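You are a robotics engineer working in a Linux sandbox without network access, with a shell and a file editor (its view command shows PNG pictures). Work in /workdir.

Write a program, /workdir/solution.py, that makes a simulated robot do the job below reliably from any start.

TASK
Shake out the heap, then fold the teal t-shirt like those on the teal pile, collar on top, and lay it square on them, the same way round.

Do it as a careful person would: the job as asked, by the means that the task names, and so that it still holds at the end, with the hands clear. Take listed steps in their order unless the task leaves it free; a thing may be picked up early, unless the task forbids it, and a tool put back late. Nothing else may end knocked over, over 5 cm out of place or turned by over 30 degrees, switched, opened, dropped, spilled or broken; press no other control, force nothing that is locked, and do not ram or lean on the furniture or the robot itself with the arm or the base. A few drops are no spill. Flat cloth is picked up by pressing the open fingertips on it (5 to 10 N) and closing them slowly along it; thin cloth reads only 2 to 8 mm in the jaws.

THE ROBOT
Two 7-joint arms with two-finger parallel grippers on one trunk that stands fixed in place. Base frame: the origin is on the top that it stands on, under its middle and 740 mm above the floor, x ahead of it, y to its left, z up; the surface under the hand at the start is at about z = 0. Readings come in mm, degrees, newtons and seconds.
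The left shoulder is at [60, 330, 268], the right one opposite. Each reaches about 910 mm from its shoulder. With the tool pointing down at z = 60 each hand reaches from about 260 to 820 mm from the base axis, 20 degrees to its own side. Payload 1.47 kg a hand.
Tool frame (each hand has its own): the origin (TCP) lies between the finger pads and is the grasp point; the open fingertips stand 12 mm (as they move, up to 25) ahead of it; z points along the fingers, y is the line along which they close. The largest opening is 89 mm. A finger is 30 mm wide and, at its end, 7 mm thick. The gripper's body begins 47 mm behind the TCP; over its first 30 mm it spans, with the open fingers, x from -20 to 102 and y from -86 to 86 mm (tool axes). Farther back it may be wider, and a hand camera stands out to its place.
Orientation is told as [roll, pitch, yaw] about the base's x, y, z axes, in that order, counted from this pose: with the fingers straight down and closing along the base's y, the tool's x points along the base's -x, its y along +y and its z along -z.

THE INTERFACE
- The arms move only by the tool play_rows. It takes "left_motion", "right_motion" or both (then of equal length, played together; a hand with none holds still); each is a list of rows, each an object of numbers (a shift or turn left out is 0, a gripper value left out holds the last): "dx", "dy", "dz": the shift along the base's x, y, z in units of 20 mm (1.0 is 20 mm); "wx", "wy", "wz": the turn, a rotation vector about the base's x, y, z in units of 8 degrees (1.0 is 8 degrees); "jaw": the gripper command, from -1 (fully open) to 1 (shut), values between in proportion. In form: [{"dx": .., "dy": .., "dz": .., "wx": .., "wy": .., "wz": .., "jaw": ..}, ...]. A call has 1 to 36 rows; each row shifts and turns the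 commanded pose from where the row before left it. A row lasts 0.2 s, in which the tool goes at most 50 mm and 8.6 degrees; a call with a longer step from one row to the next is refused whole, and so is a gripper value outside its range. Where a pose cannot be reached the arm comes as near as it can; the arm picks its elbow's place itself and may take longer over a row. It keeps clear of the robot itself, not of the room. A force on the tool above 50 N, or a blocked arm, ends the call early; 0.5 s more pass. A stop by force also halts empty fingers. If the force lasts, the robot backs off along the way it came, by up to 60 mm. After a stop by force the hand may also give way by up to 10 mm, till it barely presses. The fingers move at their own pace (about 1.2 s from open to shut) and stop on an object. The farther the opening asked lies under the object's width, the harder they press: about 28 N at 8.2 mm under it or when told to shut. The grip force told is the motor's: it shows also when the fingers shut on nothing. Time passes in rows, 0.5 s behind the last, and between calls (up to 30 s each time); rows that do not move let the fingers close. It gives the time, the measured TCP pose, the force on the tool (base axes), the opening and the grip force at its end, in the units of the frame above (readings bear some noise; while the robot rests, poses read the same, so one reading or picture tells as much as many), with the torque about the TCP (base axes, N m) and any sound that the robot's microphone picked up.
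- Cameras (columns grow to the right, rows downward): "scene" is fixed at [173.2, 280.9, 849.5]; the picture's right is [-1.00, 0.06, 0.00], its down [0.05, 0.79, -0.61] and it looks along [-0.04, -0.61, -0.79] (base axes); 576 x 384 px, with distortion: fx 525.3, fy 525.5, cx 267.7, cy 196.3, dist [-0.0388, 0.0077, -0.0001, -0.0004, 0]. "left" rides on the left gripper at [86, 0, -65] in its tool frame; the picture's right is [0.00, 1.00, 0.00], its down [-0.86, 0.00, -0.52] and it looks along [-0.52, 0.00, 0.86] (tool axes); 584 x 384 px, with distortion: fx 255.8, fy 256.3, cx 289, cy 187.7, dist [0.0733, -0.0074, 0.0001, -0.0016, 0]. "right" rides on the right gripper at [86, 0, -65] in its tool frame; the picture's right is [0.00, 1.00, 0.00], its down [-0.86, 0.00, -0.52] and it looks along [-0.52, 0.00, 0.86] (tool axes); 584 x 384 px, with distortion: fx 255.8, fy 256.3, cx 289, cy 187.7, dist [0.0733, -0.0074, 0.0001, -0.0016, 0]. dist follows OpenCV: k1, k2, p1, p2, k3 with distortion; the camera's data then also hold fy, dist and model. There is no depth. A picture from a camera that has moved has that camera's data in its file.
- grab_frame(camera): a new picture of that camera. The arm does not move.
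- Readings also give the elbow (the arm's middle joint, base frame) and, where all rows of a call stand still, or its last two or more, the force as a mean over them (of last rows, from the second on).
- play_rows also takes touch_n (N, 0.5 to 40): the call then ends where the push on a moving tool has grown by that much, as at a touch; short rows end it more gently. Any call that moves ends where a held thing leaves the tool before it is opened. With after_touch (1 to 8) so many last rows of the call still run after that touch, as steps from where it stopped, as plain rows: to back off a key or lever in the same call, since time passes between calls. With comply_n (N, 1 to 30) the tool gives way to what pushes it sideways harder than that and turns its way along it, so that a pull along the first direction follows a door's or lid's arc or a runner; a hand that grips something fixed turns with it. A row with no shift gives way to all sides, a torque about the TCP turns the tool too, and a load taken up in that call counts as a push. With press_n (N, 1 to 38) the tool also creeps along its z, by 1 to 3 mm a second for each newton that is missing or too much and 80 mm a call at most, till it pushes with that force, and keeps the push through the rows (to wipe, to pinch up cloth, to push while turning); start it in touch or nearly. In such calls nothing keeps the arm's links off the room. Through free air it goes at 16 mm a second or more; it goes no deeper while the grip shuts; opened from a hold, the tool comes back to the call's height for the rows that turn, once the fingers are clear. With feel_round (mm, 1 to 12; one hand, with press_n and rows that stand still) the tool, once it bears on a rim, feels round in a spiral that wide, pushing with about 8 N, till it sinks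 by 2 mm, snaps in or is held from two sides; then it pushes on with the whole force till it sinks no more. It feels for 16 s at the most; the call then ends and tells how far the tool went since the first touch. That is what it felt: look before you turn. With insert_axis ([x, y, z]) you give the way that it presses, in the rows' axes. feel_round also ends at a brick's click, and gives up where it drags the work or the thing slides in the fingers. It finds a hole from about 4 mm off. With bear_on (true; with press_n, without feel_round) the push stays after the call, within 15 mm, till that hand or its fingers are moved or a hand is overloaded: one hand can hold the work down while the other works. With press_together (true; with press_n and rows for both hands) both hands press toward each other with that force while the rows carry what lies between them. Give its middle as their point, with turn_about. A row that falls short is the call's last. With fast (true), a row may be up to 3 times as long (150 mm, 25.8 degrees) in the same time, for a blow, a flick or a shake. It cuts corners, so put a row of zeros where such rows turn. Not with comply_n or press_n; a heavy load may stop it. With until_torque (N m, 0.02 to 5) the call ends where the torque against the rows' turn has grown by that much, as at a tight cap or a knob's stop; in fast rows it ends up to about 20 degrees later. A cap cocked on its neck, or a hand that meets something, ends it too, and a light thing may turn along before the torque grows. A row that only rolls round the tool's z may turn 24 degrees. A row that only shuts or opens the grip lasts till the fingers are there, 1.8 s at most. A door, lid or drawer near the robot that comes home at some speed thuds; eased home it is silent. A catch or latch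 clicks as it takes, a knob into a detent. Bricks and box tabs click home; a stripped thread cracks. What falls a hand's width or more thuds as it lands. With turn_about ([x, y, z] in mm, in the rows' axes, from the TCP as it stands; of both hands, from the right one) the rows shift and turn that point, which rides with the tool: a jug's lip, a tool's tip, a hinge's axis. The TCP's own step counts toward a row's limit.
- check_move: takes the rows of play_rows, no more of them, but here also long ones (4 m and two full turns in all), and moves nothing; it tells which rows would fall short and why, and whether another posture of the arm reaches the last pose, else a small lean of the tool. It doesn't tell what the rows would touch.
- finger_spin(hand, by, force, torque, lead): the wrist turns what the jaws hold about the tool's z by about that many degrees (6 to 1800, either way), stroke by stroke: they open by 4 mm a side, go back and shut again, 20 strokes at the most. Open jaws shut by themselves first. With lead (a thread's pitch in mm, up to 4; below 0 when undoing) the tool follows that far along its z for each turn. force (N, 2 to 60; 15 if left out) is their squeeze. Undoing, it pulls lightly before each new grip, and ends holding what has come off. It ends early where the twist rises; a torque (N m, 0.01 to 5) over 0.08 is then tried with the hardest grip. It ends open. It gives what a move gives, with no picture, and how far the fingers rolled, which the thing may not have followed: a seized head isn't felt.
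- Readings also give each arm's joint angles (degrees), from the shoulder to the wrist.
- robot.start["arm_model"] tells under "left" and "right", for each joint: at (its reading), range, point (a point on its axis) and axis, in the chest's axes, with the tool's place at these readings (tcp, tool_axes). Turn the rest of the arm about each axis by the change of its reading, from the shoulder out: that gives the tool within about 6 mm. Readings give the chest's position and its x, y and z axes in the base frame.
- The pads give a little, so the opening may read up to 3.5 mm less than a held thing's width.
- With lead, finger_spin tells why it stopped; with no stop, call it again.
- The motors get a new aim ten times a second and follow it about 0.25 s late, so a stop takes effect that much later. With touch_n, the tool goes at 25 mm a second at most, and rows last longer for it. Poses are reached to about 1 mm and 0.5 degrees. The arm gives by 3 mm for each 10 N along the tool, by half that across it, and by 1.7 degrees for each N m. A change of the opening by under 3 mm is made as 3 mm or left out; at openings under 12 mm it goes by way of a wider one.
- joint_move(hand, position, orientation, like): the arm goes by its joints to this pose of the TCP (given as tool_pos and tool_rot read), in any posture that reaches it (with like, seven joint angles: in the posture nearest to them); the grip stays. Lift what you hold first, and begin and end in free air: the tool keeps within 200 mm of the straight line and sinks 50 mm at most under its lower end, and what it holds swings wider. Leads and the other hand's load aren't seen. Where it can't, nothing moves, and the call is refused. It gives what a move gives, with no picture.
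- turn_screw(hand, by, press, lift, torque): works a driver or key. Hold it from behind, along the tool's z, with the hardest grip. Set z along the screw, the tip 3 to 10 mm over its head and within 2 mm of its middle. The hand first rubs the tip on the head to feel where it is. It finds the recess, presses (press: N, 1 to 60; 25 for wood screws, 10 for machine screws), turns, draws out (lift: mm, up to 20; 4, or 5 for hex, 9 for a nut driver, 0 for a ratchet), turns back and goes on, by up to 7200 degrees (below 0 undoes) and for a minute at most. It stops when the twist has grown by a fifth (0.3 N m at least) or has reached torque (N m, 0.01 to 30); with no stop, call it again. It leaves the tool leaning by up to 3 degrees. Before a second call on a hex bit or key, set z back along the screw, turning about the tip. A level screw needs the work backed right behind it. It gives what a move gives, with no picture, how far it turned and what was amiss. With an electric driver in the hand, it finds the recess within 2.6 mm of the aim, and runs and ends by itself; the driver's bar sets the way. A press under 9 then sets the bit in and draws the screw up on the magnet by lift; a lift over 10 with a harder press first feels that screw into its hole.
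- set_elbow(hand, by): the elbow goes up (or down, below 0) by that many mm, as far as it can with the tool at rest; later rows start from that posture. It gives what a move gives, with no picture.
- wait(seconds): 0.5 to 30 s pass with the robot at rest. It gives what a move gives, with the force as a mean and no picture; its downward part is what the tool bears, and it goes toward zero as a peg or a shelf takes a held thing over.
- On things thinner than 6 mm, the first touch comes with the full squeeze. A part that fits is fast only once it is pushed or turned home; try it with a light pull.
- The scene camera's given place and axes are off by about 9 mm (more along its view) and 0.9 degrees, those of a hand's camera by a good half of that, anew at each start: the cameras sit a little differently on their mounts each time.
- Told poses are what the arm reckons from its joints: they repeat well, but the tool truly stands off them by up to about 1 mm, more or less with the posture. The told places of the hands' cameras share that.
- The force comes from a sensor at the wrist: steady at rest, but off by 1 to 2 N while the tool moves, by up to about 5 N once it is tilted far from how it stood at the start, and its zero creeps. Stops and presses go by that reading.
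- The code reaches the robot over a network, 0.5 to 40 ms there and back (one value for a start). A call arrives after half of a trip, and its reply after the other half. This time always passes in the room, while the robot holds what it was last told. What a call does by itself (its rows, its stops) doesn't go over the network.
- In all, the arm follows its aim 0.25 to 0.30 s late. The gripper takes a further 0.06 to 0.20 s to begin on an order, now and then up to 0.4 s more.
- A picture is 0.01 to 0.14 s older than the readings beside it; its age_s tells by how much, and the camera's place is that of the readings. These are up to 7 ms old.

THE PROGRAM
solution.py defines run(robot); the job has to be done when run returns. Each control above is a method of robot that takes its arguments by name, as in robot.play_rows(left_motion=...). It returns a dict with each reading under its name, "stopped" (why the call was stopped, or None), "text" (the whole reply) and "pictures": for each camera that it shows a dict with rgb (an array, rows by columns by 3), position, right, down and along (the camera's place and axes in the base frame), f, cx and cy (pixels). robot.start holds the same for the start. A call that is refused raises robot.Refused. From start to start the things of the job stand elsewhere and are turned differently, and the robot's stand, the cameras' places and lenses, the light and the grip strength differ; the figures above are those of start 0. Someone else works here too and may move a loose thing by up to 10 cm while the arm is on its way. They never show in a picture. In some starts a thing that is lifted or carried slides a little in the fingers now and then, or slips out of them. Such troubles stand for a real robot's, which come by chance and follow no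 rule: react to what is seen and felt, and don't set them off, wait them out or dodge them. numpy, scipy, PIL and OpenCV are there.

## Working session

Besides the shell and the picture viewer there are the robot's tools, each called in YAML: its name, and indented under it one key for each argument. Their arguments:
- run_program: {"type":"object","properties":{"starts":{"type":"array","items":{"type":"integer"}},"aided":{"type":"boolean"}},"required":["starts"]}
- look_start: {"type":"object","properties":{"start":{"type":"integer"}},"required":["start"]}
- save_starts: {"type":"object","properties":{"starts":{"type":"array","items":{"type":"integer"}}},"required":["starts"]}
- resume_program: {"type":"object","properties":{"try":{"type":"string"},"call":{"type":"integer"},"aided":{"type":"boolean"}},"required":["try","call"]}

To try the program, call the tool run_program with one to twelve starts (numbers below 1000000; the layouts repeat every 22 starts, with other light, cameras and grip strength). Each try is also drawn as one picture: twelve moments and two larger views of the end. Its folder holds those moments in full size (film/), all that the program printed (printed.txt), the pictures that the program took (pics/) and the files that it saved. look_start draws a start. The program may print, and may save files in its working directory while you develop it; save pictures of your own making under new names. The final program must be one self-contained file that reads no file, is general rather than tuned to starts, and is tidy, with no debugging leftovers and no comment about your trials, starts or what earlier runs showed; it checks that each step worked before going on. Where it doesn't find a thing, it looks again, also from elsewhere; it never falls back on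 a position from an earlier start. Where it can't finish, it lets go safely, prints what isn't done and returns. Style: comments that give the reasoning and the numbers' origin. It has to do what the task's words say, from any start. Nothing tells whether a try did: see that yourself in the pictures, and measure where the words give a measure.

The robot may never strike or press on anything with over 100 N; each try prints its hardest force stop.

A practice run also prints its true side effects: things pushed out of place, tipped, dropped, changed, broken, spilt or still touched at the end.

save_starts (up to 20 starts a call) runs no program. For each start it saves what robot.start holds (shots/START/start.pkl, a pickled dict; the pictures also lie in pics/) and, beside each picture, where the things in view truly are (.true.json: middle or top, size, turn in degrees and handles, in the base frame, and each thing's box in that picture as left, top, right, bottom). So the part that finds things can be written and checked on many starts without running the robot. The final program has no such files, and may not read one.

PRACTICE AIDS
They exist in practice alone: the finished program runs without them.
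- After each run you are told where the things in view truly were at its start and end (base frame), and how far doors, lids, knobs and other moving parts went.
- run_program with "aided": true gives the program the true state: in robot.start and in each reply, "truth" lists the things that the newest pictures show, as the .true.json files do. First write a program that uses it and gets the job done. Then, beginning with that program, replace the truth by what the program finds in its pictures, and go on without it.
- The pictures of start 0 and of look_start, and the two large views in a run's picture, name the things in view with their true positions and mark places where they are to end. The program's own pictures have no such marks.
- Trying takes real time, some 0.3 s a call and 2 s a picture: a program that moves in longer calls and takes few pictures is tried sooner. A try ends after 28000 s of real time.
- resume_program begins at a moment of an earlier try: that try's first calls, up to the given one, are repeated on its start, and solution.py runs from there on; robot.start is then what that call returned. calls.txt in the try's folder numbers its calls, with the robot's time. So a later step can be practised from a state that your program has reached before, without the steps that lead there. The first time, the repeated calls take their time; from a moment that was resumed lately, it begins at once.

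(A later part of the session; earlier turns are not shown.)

```bash
cd /workdir/dev; cat d_cell.py
```

```text
from c_shape import *

PILE_SIZE, PILE_GEAR, PILE_TOP = np.array([222.0, 197.0]), np.array([-45.0, 19.0]), 41.0


def looking_down(p, yaw):
    """The hand's camera looks 31 degrees off the fingers, so this lean sets it straight down."""
    return Pose(p, yaw, -31 * way(yaw))


def ready(hand):
    return Pose([300, 270 * SIDE[hand], 290], 90 * SIDE[hand])


def aside(hand):
    return Pose([330, 400 * SIDE[hand], 400], 90 * SIDE[hand], (0, -20 * SIDE[hand]))


def overhead(hand):
    return looking_down([280, 170 * SIDE[hand], 530], 90 * SIDE[hand])


def approach(pose):
    return [pose.back(130), pose]


def gears(plan):
    """The middles of the yellow gears that show on teal cloth."""
    return [places(gear).mean(0) for gear in patches(yellow(plan) & shirts(plan), 1500)]


class Grip:
    """Where to pinch, along which heading the jaws shut, by how many degrees that may be off, from what opening,
    and how high the cloth's bed lies."""

    def __init__(self, xy, across, play, opening=56.0, level=0.0):
        self.xy, self.across, self.play, self.opening, self.level = np.array(xy, float), across, play, opening, level


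class Cell:
    """The work place, and the looks and grips that all steps use."""

    def __init__(self, robot):
        self.robot, self.arms = robot, Arms(robot)
        self.mount = {h: np.zeros(6) for h in HANDS}
        self.far, self.pile = None, None
        self.held = []

    def picture(self, hand):
        reply = self.robot.grab_frame(camera=hand)
        note("look", reply["pictures"][hand], reply.get("truth"), self.mount[hand])
        return reply["pictures"][hand]

    def look(self, hand):
        return View(self.picture(hand), self.mount[hand])

    def survey(self):
        arms, points = self.arms, []
        arms.swing("right", ready("right").but(by=[0, -100, 100]))
        for hand in HANDS:
            s, pictures = SIDE[hand], [self.robot.start["pictures"][hand]]
            arms.swing(hand, looking_down([380, 160 * s, 420], 30 * s))
            pictures.append(self.picture(hand))
            for pose in (Pose([330, 20 * s, 380], 90 * s, (20, -31 * s)), overhead(hand), looking_down([380, 100 * s, 420], 150 * s)):
                arms.go({hand: pose})
                pictures.append(self.picture(hand))
            self.mount[hand], shared = mount_error(pictures)
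            points.append(shared)
            arms.go({hand: ready(hand).but(by=[0, 60 * s, 60])})
        x, _, z = np.vstack(points).T
        feet = (x - 0.57 * z)[(z > 15) & (z < 270) & (x > 380)]
        self.far = np.median(feet)
        note("survey", self.mount["left"], self.mount["right"], self.far, len(feet))

    def pile_view(self, shift=(0, 0)):
        above = np.array([260.0, -520.0]) if self.pile is None else np.maximum(self.pile.middle, [200, -540])
        yaw = -270 if above[1] < -390 else -90
        above[1] = min(above[1], -440) if yaw == -270 else above[1]
        goal = looking_down(at(above + shift + 40 * way(yaw), 380), yaw)
        on_the_way = [looking_down([330, -400, 390], -190)] if abs(self.arms.pose["right"].yaw - yaw) > 130 else []
        self.arms.go({"right": on_the_way + [goal]}, {"right": OPEN})
        return self.look("right")

    def find_pile(self):
        for shift in ((0, 0), (70, 80), (0, 120)):
            plan = self.pile_view(shift).plan(PILE_TOP - 3)
            cloth = shirts(plan)
            field = inside_by(cloth)
            guesses = [Block(gear - rotation(angle) @ PILE_GEAR, angle, PILE_SIZE) for gear in gears(plan)
                       if gear[1] < -200 or self.pile and norm(gear - self.pile.middle) < 120 for angle in range(-180, 180, 3)]
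            scores = [np.mean(np.exp(-(read(field, along(guess.corners())) / 14) ** 2)) for guess in guesses]
            if scores and max(scores) > 0.4:
                self.pile = guesses[np.argmax(scores)].fitted(inside_by(ndi.binary_fill_holes(cloth)))
                note("pile", self.pile, max(scores))
                return
        raise Trouble("the pile isn't seen")

    def sight(self, hand, level, unsure=None):
        """The shirt as a hand sees it from where it is."""
        view = self.look(hand)
        plan = view.plan(level)
        known = (MAP_X < self.far + 12) & ~self.pile.mask(14) & (plan.sum(2) > 0)
        shown = known.copy()
        other = self.arms.pose[OTHER[hand]]
        for centre, radius in zip(other.points(BALLS[:, :3]), BALLS[:, 3]):
            if centre[2] < view.at[2] - 100:
                scale = view.at[2] / (view.at[2] - centre[2])
                known &= ~disc(view.at + scale * (centre - view.at), 1.25 * scale * radius)
        found = patches(shirts(plan * shown[..., None]), 6000)
        if not found:
            return None
        inner = ndi.binary_erosion(found[0], iterations=3)
        light = plan[..., 0] > 1.8 * np.median(plan[found[0], 0])
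        return Sight(found[0], known if unsure is None else known & ~unsure, places(inner & yellow(plan)), places(inner & light & ~teal(plan)))

    def roomy(self, pose, opening):
        """Whether the gripper's body clears the table and the leaflets."""
        wide = 44 + opening / 2
        x, _, z = pose.points([[-20, wide, -47], [-20, -wide, -47], [20, wide, -47], [20, -wide, -47], [102, 30, -47],
                               [102, -30, -47], [15, opening / 2 + 8, 22], [-15, opening / 2 + 8, 22],
                               [15, -opening / 2 - 8, 22], [-15, -opening / 2 - 8, 22]]).T
        return z[:6].min() > 14 and (x - 0.57 * np.maximum(z, 0)).max() < self.far - 5

    def pinch_poses(self, hand, grip, yaw_wanted):
        """The tool poses for a grip with their costs, the most natural first."""
        foot, found = self.arms.foot[hand], []
        reach = norm(grip.xy - foot)
        for half, off, tilt in itertools.product(range(-4, 5), np.unique(grip.play * np.linspace(-1, 1, 5)),
                                                 (0, 12, -12, 22, -22, 32, -32)):
            yaw, lean = grip.across - 90 + 180 * half + off, np.radians(abs(tilt))
            pose = Pose(at(grip.xy, 10 + 21 * np.cos(lean) + 15 * np.sin(lean)), yaw, tilt * way(yaw))
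            if abs(self.arms.wound(hand, pose)) > 158:
                continue
            wrist = norm(pose.back(269).p[:2] - foot)
            if 185 < wrist < 720 and wrist > min(reach - 30, 330) and self.roomy(pose, grip.opening):
                cost = abs(yaw - yaw_wanted) / 70 + abs(off) / 20 + abs(tilt) / 14 + max(0, 225 - wrist) / 15
                found.append((cost, pose.but(by=grip.level * UP)))
        return sorted(found, key=lambda option: option[0])

    def plan_pinch(self, grips, yaws, then):
        """Poses for the grips from which the paths that then(poses) gives can be gone, or None."""
        options = [self.pinch_poses(h, g, yaws[h])[:24] for h, g in grips.items()]
        patience = 100
        for choice in sorted(itertools.product(*options), key=lambda c: sum(cost for cost, _ in c)):
            poses = dict(self.arms.pose, **{h: pose for h, (_, pose) in zip(grips, choice)})
            if hands_apart(*poses.values()) < 15:
                continue
            after = then(poses)
            verdict = self.arms.can({h: (approach(poses[h]) if h in grips else [poses[h]] * 2) + after[h] for h in after})
            if verdict:
                return {h: poses[h] for h in grips}
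            patience -= 1 if verdict is None else 20
            if patience <= 0:
                break
        note("no plan", [(h, g.xy, round(g.across), len(o)) for (h, g), o in zip(grips.items(), options)])
        return None

    def pinch(self, poses, grips):
        note("pinch", poses)
        self.arms.go({h: approach(p) for h, p in poses.items()}, {h: grips[h].opening for h in poses})
        self.arms.play({h: [{}, {}, {"jaw": 1}, {}] for h in poses}, press_n=5)
        self.held += list(poses)
        self.check_grips()

    def check_grips(self):
        empty = [h for h in self.held if self.arms.gap(h) < 1.2]
        if empty:
            raise Trouble(f"the {empty[0]} hand holds no cloth")

    def let_go(self, hands, opening=48.0):
        self.arms.fingers({h: max(opening, self.arms.gap(h)) for h in hands})
        self.held = [h for h in self.held if h not in hands]

    def get_clear(self, hand):
        """Frees a hand that can't go straight home: some step off the cloth, then by the joints."""
        arms = self.arms
        outward, own_side = at(unit(arms.pose[hand].p[:2] - arms.foot[hand]), 0), at([0, SIDE[hand]], 0)
        for step in (120 * UP, 90 * outward + 90 * UP, 150 * own_side + 30 * UP, 90 * outward + 30 * UP, 40 * UP):
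            if arms.pose[hand].p[2] < 160 and arms.can({hand: arms.pose[hand].but(by=step)}):
                arms.move({hand: arms.pose[hand].but(by=step)})
        return arms.swing(hand, ready(hand))

    def withdraw(self, goals):
        """Takes empty hands up and out of the work to these poses."""
        arms = self.arms
        goals = {h: goal for h, goal in goals.items() if norm(arms.pose[h].p - goal.p) > 5}
        if not goals:
            return
        between_hands = arms.pose["left"].p - arms.pose["right"].p
        apart = unit(between_hands) * max(0, 250 - norm(between_hands)) / 2
        for out in (90, 35):
            raised = {h: arms.pose[h].back(out if arms.pose[h].p[2] < 200 else 0) for h in goals}
            clear = {h: raised[h].but(by=SIDE[h] * apart) for h in goals}
            paths = {h: [raised[h], clear[h], clear[h].toward(goal, 0.5).but(z=max(220, arms.pose[h].p[2])), goal]
                     for h, goal in goals.items()}
            if arms.can(paths) and arms.move(paths, dict.fromkeys(goals, OPEN)):
                break
        else:
            waiting = sorted(goals, key=lambda h: -norm(arms.pose[h].p[:2] - arms.foot[h]))
            for hand in 3 * waiting:
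                if hand in waiting and self.get_clear(hand):
                    waiting.remove(hand)
            if waiting:
                raise Trouble(f"the {waiting[0]} arm can't get clear")
            arms.go(goals)
        for hand in goals:
            arms.untwist(hand)
```

```bash
cd /workdir/dev; head -c 29000 e_job.py
```

```text
from d_cell import *

HANG_Z = 535.0
GEAR_V, PRINT = 162.0, np.array([0.0, 185.0])
HALF_V, STRIP_Y = 240.0, 100.0
STRIP = np.array([463.0, 196.0])
HEM_HOLD, SHOULDER_HOLD = np.array([150.0, LENGTH - 20]), np.array([125.0, 52.0])
STRIP_GEAR, PACKET_GEAR = np.array([90.0, 5.0]), np.array([-42.0, 5.0])
FOLD_HOLDS = np.array([[110, 42], [97, LENGTH - 20]])
TURN_RADIUS = 100.0
ROUNDS = 15
LENIENT = 1.0

Laid = collections.namedtuple("Laid", "ends pleats expected span")


def corner_grip(corner):
    tip, outward, _ = corner
    return Grip(tip - 15 * outward, heading(outward) + 90, 40, 50)


class Job(Cell):
    def __init__(self, robot):
        super().__init__(robot)
        self.matcher = Matcher()
        self.towel_home = None
        self.laid, self.sides_folded = None, False
        self.face_up = False
        self.guesses = self.flips = 0
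        self.rounds = 0
        self.pile_home, self.pile_away, self.pile_covered = None, False, False

    # ---- the towel
    def find_towel(self, near):
        """The towel's middle, looked for from above that place first."""
        for y in (near[1], 0, 350):
            self.withdraw({"left": looking_down([280, np.clip(y, 170, 400), 530], 90), "right": ready("right")})
            found = patches(orange(self.look("left").plan(25.0)) & (MAP_X < self.far + 15) & (MAP_X > 60), 5000)
            if found:
                return places(found[0]).mean(0)
        raise Trouble("the towel isn't seen")

    def move_towel(self, source, goal):
        """Carries the towel without turning it; says whether the fingers had got hold of it."""
        arms, grasp = self.arms, Pose(at(source, 36), 90)
        arms.go({"left": [grasp.but(z=200), grasp.but(z=90), grasp]}, {"left": OPEN})
        arms.fingers({"left": 0})
        caught = arms.gap("left") > 1.2
        if caught:
            ends = [grasp.but(p=at(p - [30, 0], 130)) for p in (source, goal)]
            if not arms.move({"left": ends + [grasp.but(p=at(goal, 70)), grasp.but(p=at(goal, 42))]}):
                note("towel move ended early")
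        arms.fingers({"left": OPEN})
        return caught

    def clear_towel(self):
        parking, place, carried = np.array([self.far - 130, 460]), (0, 0), False
        for _ in range(5):
            place = self.find_towel(place)
            note("towel", place)
            if place[1] > 400:
                return
            if not carried:
                self.towel_home = place
            carried |= self.move_towel(place, parking)
            place = parking
        raise Trouble("the towel is still in the way")

    def return_towel(self):
        place = (0, 460)
        for _ in range(5):
            place = self.find_towel(place)
            note("towel", place, self.towel_home)
            if norm(place - self.towel_home) < 28:
                return
            self.move_towel(place, self.towel_home)
            place = self.towel_home
        raise Trouble("the towel isn't back in its place")

    # ---- hanging and laying
    def shake(self):
        self.arms.play({h: [{"dz": -4}, {"dz": 4}] * 3 + [{}] for h in self.held}, fast=True)
        self.check_grips()

    def trail_path(self, hand, pose):
        s, x = SIDE[hand], min(300, self.far - 170)
        return [pose.back(60), Pose([x, 0.5 * pose.p[1], 330], 90 * s, (0, -10 * s)), Pose([x, -60 * s, 660], 90 * s, (0, -50 * s))]

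    def trail(self, lift):
        """Shakes the shirt by one hand and draws it out along the table."""
        arms, (hand,) = self.arms, self.held
        s, x = SIDE[hand], min(300, self.far - 170)
        note("trail", hand)
        self.laid, self.face_up, self.guesses, self.flips = None, False, 0, 0
        self.withdraw({OTHER[hand]: aside(OTHER[hand])})
        arms.go({hand: self.trail_path(hand, arms.pose[hand])[0 if lift else 2:]})
        self.shake()
        arms.go({hand: [Pose([x, -200 * s, 600], 90 * s, (0, -50 * s)), Pose([x, 60 * s, 440], 90 * s, (0, -35 * s)),
                        Pose([x, 310 * s, 150], 90 * s, (0, -15 * s))]})
        self.check_grips()

    def centre_y(self):
        return float(np.clip(self.pile.corners()[:, 1].max() + 250, 0, 25))

    def span(self):
        return norm(self.arms.pose["left"].p - self.arms.pose["right"].p)

    def hang_paths(self, poses):
        a, b = (poses[h].p[:2] for h in HANDS)
        span = max(norm(a - b), 245)
        paths = {h: [poses[h].back(70)] for h in HANDS}
        for s, z in ((0.25, 210), (0.65, 360), (1, HANG_Z)):
            middle = (1 - s) * (a + b) / 2 + s * np.array([self.far - 45, self.centre_y()])
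            half = ((1 - s) * norm(a - b) + s * span) / 2 * way(90 + (1 - s) * wrap(heading(a - b) - 90))
            for h in HANDS:
                paths[h].append(poses[h].toward(Pose(poses[h].p, 90 * SIDE[h]), s).but(p=at(middle + SIDE[h] * half, z)))
        return paths

    def hang(self):
        """Lifts the shirt by both hands, draws it taut and shakes it."""
        arms = self.arms
        arms.go(self.hang_paths(arms.pose))
        self.check_grips()
        apart = (610 - self.span()) / 2
        slack = arms.move({h: arms.pose[h].but(by=[0, SIDE[h] * apart, 0]) for h in HANDS}, step=5, touch_n=1.5)
        self.check_grips()
        if slack:
            raise Trouble("the shirt doesn't come taut")
        arms.go({h: arms.pose[h].but(by=[0, -SIDE[h] * 7, 0]) for h in HANDS})
        self.shake()

    def abreast(self, x, z, lean_x=0.0, widest=400.0, centre=None):
        """Both hands on a line across the table, as far apart as they are, each leaning clear of its own column."""
        poses = {}
        for h in HANDS:
            xy = np.array([x, np.clip((centre or self.centre_y()) + SIDE[h] * self.span() / 2, -widest, widest)])
            inward = self.arms.foot[h] - xy
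            lean = np.clip((250 - norm(inward)) / 4.5, 0, np.clip((self.span() - 250) / 4.5, 0, 25))
            poses[h] = Pose(at(xy, z), 90 * SIDE[h], lean * unit(inward) + [lean_x, 0])
        return poses

    def lay(self, points=None):
        """Lays the hanging shirt down toward the robot; points are the shirt points that the hands should hold."""
        arms, span, start = self.arms, self.span(), self.far - 5
        expected, depth = None, 450 if span < 330 else 350
        if points is not None and -85 < span - norm(points[0] - points[1]) < 45:
            expected = fold_through(*points)
            whole, body = (Lie(*expected, 0, 0, 0).beyond(part)[:, 0].max() for part in (SHIRT, BODY))
            depth = np.clip(start - 95, min(body + 30, whole), whole)
        for nearest in (90, 105, 130, 170, 220):
            end = max(nearest, start - depth - 5)
            pleats = max(0, depth + 5 - (start - end))
            marks = [self.abreast(start, depth + 25), self.abreast(end + 120, pleats + 160, widest=245),
                     self.abreast(end, pleats + 48, widest=200), self.abreast(end, 42, widest=200)]
            paths = {h: [mark[h] for mark in marks] for h in HANDS}
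            if arms.can({h: p + [p[-1].back(35)] for h, p in paths.items()}):
                break
        else:
            raise Trouble("no room to lay the shirt down")
        note("lay", span, float(depth), float(end), float(pleats), expected is not None)
        arms.go(paths, step=36)
        self.check_grips()
        ends = [np.array([end - pleats - 12, self.centre_y() + SIDE[h] * span / 2]) for h in HANDS]
        self.laid = Laid(ends, MAP_X < end + 35 if pleats > 30 else None, expected, span)
        self.face_up = not self.face_up

    def lay_lengthwise(self, points):
        """Lays the shirt down by one side. If the hands' distance belies the points, the hem's hand keeps its hold."""
        self.lay(points)
        self.flips += 1
        self.let_go(HANDS if self.laid.expected else ["left"])

    def lay_and_keep(self, hand):
        """Lays the shirt down and keeps hold with one hand; at the hem that has to be the right one."""
        self.lay()
        self.let_go(["left" if self.laid.span < 330 else OTHER[hand]])

    def look_down(self, level=5.0):
        hand = OTHER[self.held[0]] if self.held else "left"
        above = overhead(hand).but(by=[0, STRIP_Y if self.sides_folded else 0, 0])
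        self.withdraw({hand: above} if self.held else {"left": above, "right": ready("right")})
        return self.sight(hand, level, self.laid and self.laid.pleats)

    def put_down(self):
        """Lowers whatever the hands hold and lets go of it."""
        arms = self.arms
        low = {h: arms.pose[h].but(z=70) for h in self.held if arms.pose[h].p[2] > 140 and arms.gap(h) > 1.2}
        for pose in low.values():
            pose.p[0] = np.clip(pose.p[0], 240, self.far - 130)
            pose.p[1] = np.clip(pose.p[1], -200, 260)
            pose.lean *= 0
        if low and arms.can(low):
            arms.move(low)
        self.laid = None
        self.let_go(HANDS)
        self.withdraw({h: ready(h) for h in HANDS})

    # ---- opening out
    def take_pair(self, grips, hands=None):
        """Pinches with the free hand or with both, so that both hold the shirt; gives the hand of each grip, or None."""
        orders = [[OTHER[self.held[0]]]] if len(grips) == 1 else [HANDS, HANDS[::-1]]
        for hands in [hands] if hands else orders:
            order = dict(zip(hands, grips))
            xy = {h: order[h].xy if h in order else self.arms.pose[h].p[:2] for h in HANDS}
            turn = wrap(heading(xy["left"] - xy["right"]) - 90)
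            if abs(turn) > 105 or norm(xy["left"] - xy["right"]) < 215:
                continue
            if len(order) == 2 and self.held:
                keeper = self.held[0]
                self.let_go([keeper])
                self.withdraw({keeper: ready(keeper)})
            poses = self.plan_pinch(order, {h: 90 * SIDE[h] + turn for h in order}, self.hang_paths)
            if poses:
                self.pinch(poses, order)
                return hands
        return None

    def judge_face(self, sight, lie):
        """The print tells which face is up; where pleats or the flap may hide it, the count of turns has to."""
        place = lie.place(PRINT)[0]
        if lie.beyond(PRINT)[0, 0] > 0 and np.sum(norm(sight.print_ - place) < 85) * CELL ** 2 > 700:
            self.face_up = True
        elif sight.printed < 200 and lie.covered(PRINT)[0] < 10 and read(sight.sure, place)[0] > 35:
            self.face_up = False

    def fold_grips(self, sight, lie, side):
        """The grips on the line where a side is to be folded under, or None unless the outline bears both out."""
        top, hem = (lie.spot(sight, uv) for uv in FOLD_HOLDS * [side, 1])
        if not (top and hem and hem.sure):
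            return None
        from_neck = (FOLD_HOLDS[0] - NECK) @ [top.outward, top.down]
        neck = sight.peak(top.xy - from_neck, -top.down)
        if neck is None and not top.sure:
            return None
        xy = top.xy if neck is None else neck + from_neck
        if abs(norm(xy - hem.xy) - norm(FOLD_HOLDS[1] - FOLD_HOLDS[0])) > 35:
            return None
        return [Grip(p, heading(xy - hem.xy) + 90, 0) for p in (xy, hem.xy)]

    def side_grips(self, sight, lie, side, by_hem):
        """Grips at a side's shoulder and, unless a hand holds it already, at its hem."""
        spots = [lie.spot(sight, uv * [side, 1]) for uv in [SHOULDER_HOLD, HEM_HOLD][:2 - by_hem]]
        if not spots[0] or not (spots[0].sure or self.laid.expected):
            return None
        grips = [Grip(spot.xy, heading(spot.outward), 40) for spot in spots if spot and spot.sure or spot is spots[0]]
        if len(grips) < len(spots):
            cloth = places(sight.field > 17)
            cloth = cloth[(cloth - grips[0].xy) @ spots[0].outward > -90]
            xy = cloth[(cloth @ (spots[0].down + 0.4 * spots[0].outward)).argmax()]
            if not 280 < norm(xy - grips[0].xy) < 440:
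                return None
            grips.append(Grip(xy, heading(xy - grips[0].xy) + 90, 20))
        return grips

    def take_side(self, sight, lie):
        """Takes the shirt by the hem and the shoulder of one side, to fold the sides under or to lay it more open."""
        far_side = max((1, -1), key=lambda s: lie.beyond([s * 100, 240])[0, 0])
        outward, down = (lie.direction(np.array([far_side * 150, 240]), step) for step in ([far_side, 0], [0, 1]))
        lengthwise = outward[0] > 0.75 and down[1] < 0
        grips = lengthwise and self.fold_grips(sight, lie, far_side)
        if grips and self.take_pair(grips, HANDS):
            smooth = lie.match > 0.935 - 0.01 * self.flips
            note("hold", "fold" if self.face_up and smooth else "flip")
            self.hang()
            self.fold_sides() if self.face_up and smooth else self.lay_lengthwise(FOLD_HOLDS)
            return True
        for side in (far_side, -far_side):
            by_hem = self.held == ["right"] and norm(lie.crease()[1] - HEM_HOLD * [side, 1]) < 90
            grips = (by_hem or lengthwise and side == far_side) and self.side_grips(sight, lie, side, by_hem)
            if grips and self.take_pair(grips, HANDS[:len(grips)]):
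                note("hold", "side", len(grips))
                self.hang()
                self.lay_lengthwise([SHOULDER_HOLD, HEM_HOLD])
                return True
        return False

    def take_hem(self, sight, lie):
        """Takes a shirt that was laid down by its sleeves by both hem corners."""
        spots = [lie.spot(sight, HEM_HOLD * [side, 1]) for side in (1, -1)]
        if not (all(spots) and any(spot.sure for spot in spots) and all(spot.down[0] > 0.8 for spot in spots)):
            return False
        for grips in ([Grip(spot.xy, heading(spot.down), 40) for spot in spots],
                      [Grip(spot.xy - 6 * spot.down, heading(spot.outward), 40, 46) for spot in spots]):
            if self.take_pair(grips):
                note("hold", "hem")
                self.flips = 0
                self.hang()
                self.lay_and_keep("right")
                return True
        return False

    def take_shoulder(self, sight):
        """With the shirt laid down by its hem and the right corner still held, takes the shoulder of that side."""
        cloth = places(sight.mask)
        yoke = cloth[cloth[:, 0] > cloth[:, 0].max() - 120]
        y = (yoke[:, 1].mean() + self.arms.pose["right"].p[1]) / 2 - 30
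        column = cloth[np.abs(cloth[:, 1] - y) < 6, 0]
        if not len(column) or not self.take_pair([Grip(sight.drawn_in(np.array([column.max() - 22, y]), 17), 90, 40)]):
            return False
        note("hold", "shoulder")
        self.face_up = sight.printed > 800
        self.hang()
        self.lay_lengthwise([SHOULDER_HOLD, HEM_HOLD])
        return True

    def take_strip(self, sight):
        """Takes a strip that isn't neat by its far fold and lays it open again."""
        strip = Folded(sight.mask, sight.gear, 90)
        corners = [strip.point(*(strip.size / 2 - [32, 20]) * [SIDE[h], -1]) for h in HANDS]
        if abs(strip.size[0] - STRIP[0]) > 60 or not self.take_pair([Grip(sight.drawn_in(xy, 17), 0, 20) for xy in corners], HANDS):
            return False
        note("hold", "strip")
        self.face_up = sight.printed > 800
        self.hang()
        self.lay_lengthwise(FOLD_HOLDS - [15, 0])
        return True

    def take_corners(self, sight):
        """Takes the shirt by corners of its outline, whichever part of it they may be."""
        arms, corners, was_laid = self.arms, sight.corners(), self.laid is not None
        middle = places(sight.mask).mean(0)

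        def ranked(reach):
            return sorted(corners, key=lambda c: -reach(c[0]) - 70 * min(c[2], 1.2))

        self.guesses += 1
        tangled = was_laid and sight.area < 66000
        if self.held and self.guesses <= 4 and not tangled:
            keeper = self.held[0]
            best = ranked(lambda xy: xy[0] if was_laid else norm(xy - arms.pose[keeper].p[:2]))
            note("corners", [(np.round(c[0]).tolist(), round(c[2], 2)) for c in best])
            for corner in best[:2]:
                if self.take_pair([corner_grip(corner)]):
                    self.hang()
                    fresh = OTHER[keeper]
                    self.lay_and_keep(fresh if was_laid or arms.gap(fresh) < max(5.2, arms.gap(keeper) - 1) else keeper)
                    return
        if self.held:
            self.put_down()
        best = ranked(lambda xy: xy[0])
        if self.guesses <= 4 and not tangled:
            partners = [c for c in best[1:] if c[2] > 0.55 and norm(c[0] - best[0][0]) > (260 if was_laid else 380)]
            for partner in partners[:2]:
                hands = self.take_pair([corner_grip(best[0]), corner_grip(partner)])
                if hands:
                    self.hang()
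                    self.lay_and_keep(hands[0])
                    return
        for corner in (best if was_laid else ranked(lambda xy: norm(xy - middle)))[:6]:
            for hand in HANDS if corner[0][1] > -220 else HANDS[::-1]:
                grips = {hand: corner_grip(corner)}
                self.withdraw({OTHER[hand]: aside(OTHER[hand])})
                poses = self.plan_pinch(grips, {hand: 90 * SIDE[hand]}, lambda p: {hand: self.trail_path(hand, p[hand])[:2]})
                if poses:
                    self.pinch(poses, grips)
                    return self.trail(lift=True)
        raise Trouble("no corner of the shirt is in reach")

    def open_out(self, sight):
        laid, was_strip, self.sides_folded = self.laid, self.sides_folded, False
        lie = self.matcher.fit(sight, *laid.ends, laid.expected) if laid else None
        note("lie", sight, lie)
        if was_strip and self.take_strip(sight):
            return
        if laid and self.held == ["right"] and laid.span < 330 and sight.area > 85000 and self.flips < 3 and self.take_shoulder(sight):
            return
        if lie and lie.match > (0.7 if laid.expected else 0.76) and self.flips < 9:
            self.judge_face(sight, lie)
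            if self.take_side(sight, lie) or (laid.span > 385 and self.take_hem(sight, lie)):
                return
        self.take_corners(sight)

    # ---- folding
    def fold_sides(self):
        end, paths = self.strip_x() + STRIP[1] / 2 - 7, {}
        for hand, wide in zip(HANDS, STRIP[1] - np.array([11, 2])):
            marks = ((end - 18, 450), (end - 18, 385), (end - wide, wide + 31), (end - wide + 50, wide - 24), (end - 23, 62, -20), (end, 38, -25))
            paths[hand] = [self.abreast(*mark, centre=STRIP_Y)[hand] for mark in marks]
        self.arms.go(paths, step=26)
        self.check_grips()
        self.let_go(HANDS, 30)
        self.laid, self.sides_folded, self.guesses, self.flips = None, True, 0, 0

    def neat_strip(self, sight):
        """The sight as a strip of the right size with the print in its place, or None."""
        strip = Folded(sight.mask, sight.gear, 90)
        if not self.sides_folded or strip.gear is None:
            return None
        faults = np.abs(np.r_[(strip.size - STRIP) / (20, 16), strip.sticks_out / 17, (1 - strip.filled) / 0.07, (strip.gear - STRIP_GEAR) / 28])
        if faults[0] < 4:
            note("block", strip, np.round(faults * 100).astype(int))
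        return strip if faults.max() < LENIENT + max(0, self.rounds - 20) / 40 else None

    def half_fold_paths(self, poses, strip, ahead):
        """The hands' ways from the strip's middle to the pile; a mark is a block, mm ahead of its middle and height."""
        marks = ((strip, ahead, 45), (strip, ahead - 60, 95), (self.pile, 170, 100), (self.pile, 60, 100), (self.pile, -20, 100), (self.pile, -94, 94))
        half, paths = norm(poses["left"].p - poses["right"].p) / 2, {h: [] for h in HANDS}
        for hand, (block, a, z) in itertools.product(HANDS, marks):
            pose = poses[hand].but(p=at(block.point(a, SIDE[hand] * half), z), yaw=poses[hand].yaw + block.heading - strip.heading)
            inward = self.arms.foot[hand] - pose.back(269).p[:2]
            lean = unit(inward) * np.degrees((np.clip(norm(inward), 215, 630) - norm(inward)) / 260)
            paths[hand].append(pose.but(lean=pose.lean + lean, by=at(-18 * np.radians(lean), 0)))
        return paths

    def fold_onto_pile(self, strip):
        arms, ahead, half = self.arms, strip.gear[0] - (HALF_V - GEAR_V), strip.size[1] / 2 - 20
        grips = {h: Grip(strip.point(ahead, SIDE[h] * half), strip.heading, 0, 50) for h in HANDS}
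        self.withdraw({h: ready(h) for h in HANDS})
        poses = self.plan_pinch(grips, {h: 180 * SIDE[h] for h in HANDS}, lambda p: self.half_fold_paths(p, strip, ahead))
        if not poses:
            raise Trouble("the arms can't make the half fold")
        note("hold", "half")
        self.pinch(poses, grips)
        self.pile_covered = True
        paths = self.half_fold_paths(poses, strip, ahead)
        if not arms.move(paths, step=20):
            arms.go({h: [pose.but(lean=pose.lean - [0, 14 * SIDE[h]]) for pose in (arms.pose[h], paths[h][-1])] for h in HANDS}, step=20)
        self.check_grips()
        self.let_go(HANDS, 30)
        raised = {h: arms.pose[h].back(35) for h in HANDS}
        arms.move({"left": [raised["left"], raised["left"].but(by=[0, 220, 30])], "right": [raised["right"], raised["right"].back(50)]})
        self.withdraw({"left": aside("left"), "right": ready("right")})

    # ---- laying it on the pile
    def leave_pile(self, pose):
        if not any(self.arms.move({"right": [pose, pose.but(z=220)]}) for _ in range(3)):
            raise Trouble("the right hand can't leave the pile")

    def drag_pile(self, stops):
        """Drags the pile through these places with the open fingertips pressed on it."""
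        arms = self.arms
        path = [Pose(at(block.point(35, -35), PILE_TOP + 14), block.heading - 180) for block in [self.pile] + stops]
        arms.go({"right": [path[0].back(200), path[0]]}, {"right": OPEN})
        arms.play({"right": [{}] * 8}, press_n=11)
        arms.go({"right": [pose.but(z=arms.pose["right"].p[2]) for pose in path[1:]]}, step=10)
        self.pile = stops[-1]
        self.leave_pile(path[-1].back(30))

    def push_pile(self, push):
        """Pushes a face of the pile's bottom shirt with the fingertips; says whether the arm could."""
        arms = self.arms
        piles, tcps, normals = pushed(self.pile.numbers()[None], push[None], np.linspace(0, 1, 5))
        yaws = normals - 360 * np.round(arms.wound("right", Pose(at(tcps[0], 0), normals[0])) / 360)
        stroke = [Pose(at(tcp, 32), yaw, -12 * way(yaw)) for tcp, yaw in zip(tcps, yaws)]
        before, after = (pose.but(by=at(30 * way(pose.yaw), 0)) for pose in (stroke[0], stroke[-1]))
        if not arms.can({"right": [before.but(z=220), before] + stroke + [after, after.but(z=220)]}):
            return False
        note("push", self.pile, push)
        arms.go({"right": [before.but(z=220), before]}, {"right": 30})
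        arms.move({"right": stroke + [after]}, step=12)
        self.pile = Block(piles[-1, :2], piles[-1, 2], PILE_SIZE)
        self.leave_pile(arms.pose["right"])
        return True

    def strip_x(self):
        home = self.pile_home
        return float(np.clip(home.middle[0] + PUSH_RADIUS * (1 - way(home.heading)[1]), 292, self.far - 150))

    def way_home(self, stage):
        """The pile's way from the stage: a right turn round the column, and from its end on to the pile's own place."""
        home, run = self.pile_home, max(self.pile_home.heading, 0)
        hub = home.middle + TURN_RADIUS * way(home.heading + 90)
        shift = (stage.middle[0] - TURN_RADIUS - hub[0]) * way(run) / way(run)[0]
        shift[1] = min(shift[1], stage.middle[1] - hub[1])
        last = run if shift[0] > 25 else home.heading
        return [Block(hub + shift - TURN_RADIUS * way(h + 90), h, PILE_SIZE) for h in np.linspace(90, last, 7)]

    def fetch_pile(self, strip):
        self.withdraw({"left": aside("left")})
        self.find_pile()
        self.pile_home, self.pile_away = self.pile, True
        stage = Block(strip.point(-(strip.size[0] + PILE_SIZE[0]) / 2 - 16, 0), strip.heading, PILE_SIZE)
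        stops = self.way_home(stage)[::-1]
        for _ in range(4):
            self.drag_pile(stops + [stage])
            self.find_pile()
            stops = []
            if np.all(np.abs(stage.local(self.pile.middle)) < [12, 6]) and abs(self.pile.heading - stage.heading) < 4:
                return
        raise Trouble("the pile doesn't come to lie in line with the shirt")

    def stack(self):
        """The outline that the shirt and the pile under it share, and how far it reaches over the pile's."""
        plan = self.pile_view().plan(PILE_TOP + 8)
        found = [m for m in patches(shirts(plan), 20000) if norm(places(m).mean(0) - self.pile.middle) < 120]
        if not found:
            raise Trouble("the pile isn't seen")
        stack = Folded(found[0], places(yellow(plan) & found[0]), self.pile.heading)
        note("stack", stack, self.pile, self.pile.outside(outline(found[0])).max())
        return stack, self.pile.outside(outline(found[0])).max()

    def at_home(self):
        return norm(self.pile.middle - self.pile_home.middle) < 38 and abs(self.pile.heading - self.pile_home.heading) < 23

    def push_home(self):
        """Pushes the pile, with the shirt on it, back to where it lay."""
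        for _ in range(14):
            pushes = first_pushes(self.pile.numbers(), self.pile_home.numbers(), self.arms.foot["right"], self.far)
            if not any(self.push_pile(push) for push in pushes[:12]):
                break
            stack, _ = self.stack()
            self.pile = Block(stack.middle, stack.heading, PILE_SIZE)
        note("home", self.pile, self.pile_home)
        if not self.at_home():
            raise Trouble("the pile isn't back in its place")

    def start_over(self):
        """Takes the shirt off the pile, if it lies there, and drags the pile back."""
        arms = self.arms
        self.withdraw({"left": aside("left"), "right": ready("right")})
        if self.pile_covered:
            grips = {"right": Grip(self.pile.point(60, 0), self.pile.heading, 40, level=PILE_TOP + 35)}
            away = [Pose([300, y, z], -90, (0, lean)) for y, z, lean in ((-230, 480, 10), (140, 480, 30), (140, 160, 10))]
            poses = self.plan_pinch(grips, {"right": -140}, lambda p: {"right": [p["right"].but(z=300)] + away})
            if not poses:
                raise Trouble("the shirt on the pile is out of reach")
            arms.go({"right": approach(poses["right"])}, {"right": grips["right"].opening})
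            arms.play({"right": [{}] * 22 + [{"jaw": 1}, {}]}, press_n=5)
            arms.go({"right": [poses["right"].but(z=300)] + away})
            self.let_go(["right"], OPEN)
            self.withdraw({"right": ready("right")})
        self.find_pile()
        stops = self.way_home(self.pile) if self.pile.heading > 60 else []
        for _ in range(3):
            self.drag_pile(stops + [self.pile_home])
            self.find_pile()
            stops = []
            if self.at_home():
                self.pile_away = self.pile_covered = False
                return
        raise Trouble("the pile isn't back in its place")

    def deliver(self, strip):
        """Folds the strip in half onto the pile and pushes the two to the pile's place."""
        self.sides_folded = False
        self.fetch_pile(strip)
        self.fold_onto_pile(strip)
        stack, overhang = self.stack()
        note("scene", self.robot)
        if stack.gear is None or overhang > 24 * LENIENT or np.any(np.abs(stack.gear - PACKET_GEAR) > [22, 35]):
            raise Trouble("the shirt doesn't lie square on the pile")
        self.push_home()

    def work(self):
        for self.rounds in range(ROUNDS):
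            try:
                if self.pile_away:
                    self.start_over()
                sight = self.look_down()
                if sight is None:
                    raise Trouble("the shirt isn't seen")
                strip = self.neat_strip(sight)
                if strip:
                    note("lie", sight, None)
                    return self.deliver(strip)
                self.open_out(sight)
            except Trouble as why:
                note("trouble", why)
                self.put_down()
        raise Trouble("the shirt didn't come to lie folded on the pile")


def run(robot):
    job = Job(robot)
    note("job", job)
    try:
        job.survey()
        job.find_pile()
        job.pile_home = job.pile
        job.clear_towel()
        job.work()
    except Trouble as why:
        print("Not done:", why)
        job.put_down()
        note("lie", job.look_down(), None)
    try:
        job.return_towel()
    except Trouble as why:
        print("Not done:", why)
```

```bash
cd /workdir; cat solution.py; echo ------; cat dev/dbg.py; echo -----; cat dev/sum.py; echo ----; cat dev/top.py; echo ----; cat dev/tr.py; echo; cat dev/story.py; ls; ls tries | tail -20
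```

```text
import sys; sys.path.insert(0,'/workdir/dev')
import dbg
from e_job import *
import a_base
def run(robot):
    job=Job(robot); arms=job.arms; note('job',job)
    arms.swing("right", ready("right")); arms.swing("left", ready("left"))
    last=[None]; h0=a_base.HOOK[0]
    a_base.HOOK[0]=lambda t,*a:last.__setitem__(0,(t,)+a)
    for xs in (276,330,378):
      for rt,lt in ((12,0),(6,6),(0,12)):
        for ll,rl in ((18,0),(18,12),(18,24),(26,12),(26,24),(10,24)):
            res=[]
            for extra in (0,25,50,75):
                P={'left':Pose([xs-74,105,31],180,(lt,0)),'right':Pose([xs+74,105,33],-180,(-rt,0))}
                paths={h:approach(P[h]) for h in HANDS}
                for y,z,f in ((105,45,0),(45,95,0),(-90,100,0),(-200,100,.4),(-280,100,.7),(-356-extra,94,1)):
                    paths['left'].append(P['left'].but(p=[xs-74,y,z],lean=(lt,-ll*f)))
                    paths['right'].append(P['right'].but(p=[xs+74,y,z],lean=(-rt,rl*f)))
                last[0]=None; v=arms.can(paths)
                res.append('ok' if v else str(last[0])[6:100])
                if not v: break
            print(xs,'tilt r,l',rt,lt,'lean l,r',ll,rl,int(hands_apart(P['left'],P['right'])),res)
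    # the Z-lay near the columns
    for xs in (270,280,290):
      for cy in (100,80):
        arms.swing('left',Pose([394,200,535],90)); arms.swing('right',Pose([394,-205,535],-90))
        end, paths = xs + STRIP[1] / 2 - 7, {}
        for hand, wide in zip(HANDS, STRIP[1] - np.array([11, 2])):
            marks = ((end - 18, 450), (end - 18, 385), (end - wide, wide + 31), (end - wide + 50, wide - 24), (end - 23, 62, -20), (end, 38, -25))
            paths[hand] = [job.abreast(*mark, centre=cy)[hand] for mark in marks]
        last[0]=None; print('Z',xs,cy,arms.can(paths),last[0])
------
import time, pickle, os, sys, numpy as np
import a_base
from c_shape import Block
np.set_printoptions(suppress=True,precision=1,linewidth=170,legacy='1.25')
T0=time.time(); N=[0]; TRUTH=[None]; LOG=[None]; JOB=[None]
def note(tag,*a):
    if LOG[0] is None: LOG[0]=open('log.txt','w',buffering=1)
    f=LOG[0]
    if tag in('play','swing'):
        l=a[0].reply
        print(f"[{time.time()-T0:.0f}|{l['clock']}|c{a[0].robot._n-1}] {tag}",*a[1:],file=f)
        for h in('left','right'): print('    ',h[0],a[0].measured(h),'F',l[h+'_contact_force'],'gap',l[h+'_finger_gap'],l[h+'_grip_force'],[round(x) for x in l[h+'_joint angles']],file=f)
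        ex=[x for x in l['text'].split('\n') if not x.startswith(('left_','right_','chest','clock','left joints','right joints','stops so far'))]
        if ex and ex[0] and not 'changed by as much' in ex[0]: print('  !! ',ex,file=f)
    elif tag=='job': JOB[0]=a[0]
    elif tag=='scene':
        r=a[0].grab_frame(camera='scene'); note('look',r['pictures']['scene'],r.get('truth'),np.zeros(6))
    elif tag=='look':
        N[0]+=1; TRUTH[0]=a[1]
        pickle.dump((a[0],a[1],a[2]),open(f'v{N[0]:03d}.pkl','wb'))
        t=[t for t in a[1] or [] if t['name']=='teal t-shirt']
        j=JOB[0]
        print('look',N[0],f'c{j.robot._n-1}' if j else '',*( [np.array(t[0]['own_corners']).astype(int).tolist(),'neck',t[0]['neck'],t[0]['lies_open']] if t else []),file=f)
        if j: pickle.dump({k:v for k,v in j.__dict__.items() if k not in('robot','arms','matcher')}|{'pose':j.arms.pose},open(f's{N[0]:03d}.pkl','wb'))
    elif tag=='lie':
        s,l=a
        if s is None: return
        pickle.dump((np.packbits(s.mask),np.packbits(s.known),s.printed,None if l is None else (l.numbers,l.match)),open(f'l{N[0]:03d}.pkl','wb'))
        print('# lie','area',int(s.mask.sum()*4/1000),'print',s.printed,*([l.numbers,round(l.match,3),l.crease().astype(int).tolist()] if l else []),file=f)
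    else: print('#',tag,*[round(float(x),2) if isinstance(x,float) else x for x in a],file=f)
def start_no(): return int(os.getcwd().split('start')[-1].split('_')[0])
a_base.HOOK[0]=note
def restore(robot,run,look):
    """The job as it stood at that look of that run."""
    import e_job
    st=pickle.load(open(f'/workdir/shots/{int(run.split("start")[1])%22}/start.pkl','rb'))
    robot.start={**st,**robot.wait(seconds=0.5)}
    job=e_job.Job(robot); d=pickle.load(open(f'/workdir/runs/{run}/s{look:03d}.pkl','rb'))
    job.arms.pose=d.pop('pose'); job.__dict__.update(d); job.pile_home=d.get('pile_home') or job.pile; job.pile=Block(job.pile.middle,job.pile.heading,job.pile.size); note('job',job); N[0]=look-1
    return job
-----
import sys,glob,re
for d in sorted(glob.glob(f'/workdir/runs/{sys.argv[1]}_start*'),key=lambda d:int(d.split('start')[1])):
    try: L=open(d+'/log.txt').read()
    except: continue
    ev=[]
    for seg in re.split(r'\nlook ',L)[1:]:
        n=seg.split()[0]; m=re.search(r'# lie area (\d+) print \S+(?: \[[^\]]*\] (\S+))?',seg)
        a=re.findall(r'# hold (\w+)',seg)+['trail']*seg.count('# trail')+['T('+t[:28]+')' for t in re.findall(r'# trouble (.*)',seg)]
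        if m: ev.append(f"{n}:{'+'.join(a) or ('c' if '# pinch' in seg else 'S')}")
        elif a: ev.append('+'.join(a))
        if '# push' in seg: ev.append('p')
    t=re.findall(r'\n\[(\d+)\|([\d.]+)',L)[-1]
    print(d.split('start')[1],t,' '.join(ev))
    for l in re.findall(r'# (block.*|home.*)',L)+re.findall(r'# (stack.*)\nlook \d+[^\n]*\n# (?:push|trouble)',L): print('      ',l[:150])
    print('      ',open(d+'/printed.txt').read().strip()[-200:]) if open(d+'/printed.txt').read().strip() else None
----
"""top.py run:start:v ... : close view of the packet on the pile with the pile's true box (215x244) and visible box"""
import sys,glob,pickle,cv2,numpy as np
sys.path.insert(0,'/workdir/dev')
import vis
from c_shape import *
args=sys.argv[1:]; cols=4
if '-c' in args: i=args.index('-c'); cols=int(args[i+1]); del args[i:i+2]
ims=[];lab=[];s=0.8
for a in args:
    r,sts,vs=a.split(':')
    for st in sts.split(','):
      for v in vs.split(','):
        fs=sorted(glob.glob(f'/workdir/runs/{r}_start{st}/v*.pkl')); v=int(v)
        f=fs[v] if v<0 else f'/workdir/runs/{r}_start{st}/v{v:03d}.pkl'
        c,t,m=pickle.load(open(f,'rb')); V=View(c,m); c=dict(c,position=V.at,right=V.axes[0],down=V.axes[1],along=V.axes[2])
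        sh=[q for q in t or [] if q['name']=='teal t-shirt']; pl=sorted([q for q in t or [] if q['name'].startswith('folded')],key=lambda q:-q['centre'][2])
        mid=sh[0]['centre'] if sh else [300,-200,55]
        X=(mid[0]-175,mid[0]+175); Y=(mid[1]-175,mid[1]+175)
        im=vis.ortho(c,mid[2],X,Y,s,False); im=np.clip(255*(im/max(60,np.percentile(im,85)*.9))**.9,0,255).astype(np.uint8)
        P=lambda p:(int((Y[1]-p[1])/s),int((X[1]-p[0])/s))
        if pl and pl[0]['centre'][2]>20:
            for size,col in(([222,197],(0,255,255)),([244,215],(0,128,255))):
                cv2.polylines(im,[np.array([P(p) for p in Block(pl[0]['centre'][:2],pl[0]['yaw']+90,size).corners()])],True,col,1)
        for q in sh:
            cv2.polylines(im,[np.array([P(p) for p in q['corners']])],True,(255,255,255),1)
            for k,p in enumerate(q['own_corners']+[q['neck']]): cv2.circle(im,P(p),4,[(0,0,255),(0,0,255),(255,0,255),(255,0,255),(0,255,255)][k],1)
        ims.append(im[:436,:436]); lab.append(f'{r}:{st}:{f[-7:-4]} top {sh[0]["top_z"] if sh else ""}')
vis.sheet(ims,cols,'/workdir/pics/a.png',labels=lab)
----
import sys,glob,pickle,numpy as np
for a in sys.argv[1:]:
    r,sts,vs=a.split(':')
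    for st in sts.split(','):
        for v in vs.split(','):
            fs=sorted(glob.glob(f'/workdir/runs/{r}_start{st}/v*.pkl')); v=int(v)
            f=fs[v] if v<0 else f'/workdir/runs/{r}_start{st}/v{v:03d}.pkl'
            c,t,m=pickle.load(open(f,'rb'))
            print(st,f[-7:-4])
            for q in t or []:
                if 'teal' in q['name']: print('   ',{k:v for k,v in q.items() if k in('name','centre','yaw','size','corners','top_z','neck')})

"""story.py run starts  -> one row of overhead views per start, with the fitted lie drawn"""
import sys,glob,pickle,cv2,numpy as np,re,os
sys.path.insert(0,'/workdir/dev')
import vis
from c_shape import *
args=sys.argv[1:]
def opt(k,d):
    if k in args:
        i=args.index(k); v=args[i+1]; del args[i:i+2]; return v
    return d
s=float(opt('-s',2)); cols=int(opt('-c',5)); first=int(opt('-f',11)); last=int(opt('-l',999)); X=(-20,560); Y=(-350,370)
ims=[];lab=[]
for st in args[1].split(','):
    d=f'/workdir/runs/{args[0]}_start{st}'
    log=open(d+'/log.txt').read()
    for f in sorted(glob.glob(d+'/l0*.pkl')):
        n=int(f[-7:-4])
        if not first<=n<=last: continue
        c,t,m=pickle.load(open(f'{d}/v{n:03d}.pkl','rb')); V=View(c,m); c=dict(c,position=V.at,right=V.axes[0],down=V.axes[1],along=V.axes[2])
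        im=vis.ortho(c,5,X,Y,s,False); im=np.clip(255*(im/max(60,np.percentile(im,85)*1.1))**.7,0,255).astype(np.uint8)
        P=lambda p:(int((Y[1]-p[1])/s),int((X[1]-p[0])/s))
        _,_,pr,l=pickle.load(open(f,'rb'))
        if l:
            lie=Lie(*l[0])
            for p in lie.place(EDGE)[::2]: cv2.circle(im,P(p),0,(255,255,255) if l[1]>.8 else (0,0,0),-1)
        for q in t or []:
            if q['name']=='teal t-shirt':
                for k,p in enumerate(q['own_corners']+[q['neck']]): cv2.circle(im,P(p),4,[(0,0,255),(0,0,255),(255,0,255),(255,0,255),(0,255,255)][k],1)
        seg=re.split(r'\nlook %d '%n,log)[1].split('\nlook ')[0]
        for mm in re.finditer(r'# pinch (.*)',seg):
            for h,v in re.findall(r"'(left|right)': <\[([^\]]*)\]",mm.group(1)):
                cv2.drawMarker(im,P([float(x) for x in v.split()]),(0,255,0) if h=='left' else (255,128,0),cv2.MARKER_TILTED_CROSS,10,2)
        act=' '.join(re.findall(r'# hold (\w+)',seg)+['T']*seg.count('# trouble'))
        ims.append(im); lab.append(f'{st}:{n} '+(f'{l[1]:.2f} ' if l else '')+act)
    while len(ims)%cols: ims.append(np.zeros_like(ims[0])); lab.append('')
vis.sheet(ims,cols,'/workdir/pics/a.png',labels=lab)
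dev
old
pics
runs
shots
solution.py
start0ls: cannot access 'tries': No such file or directory
```

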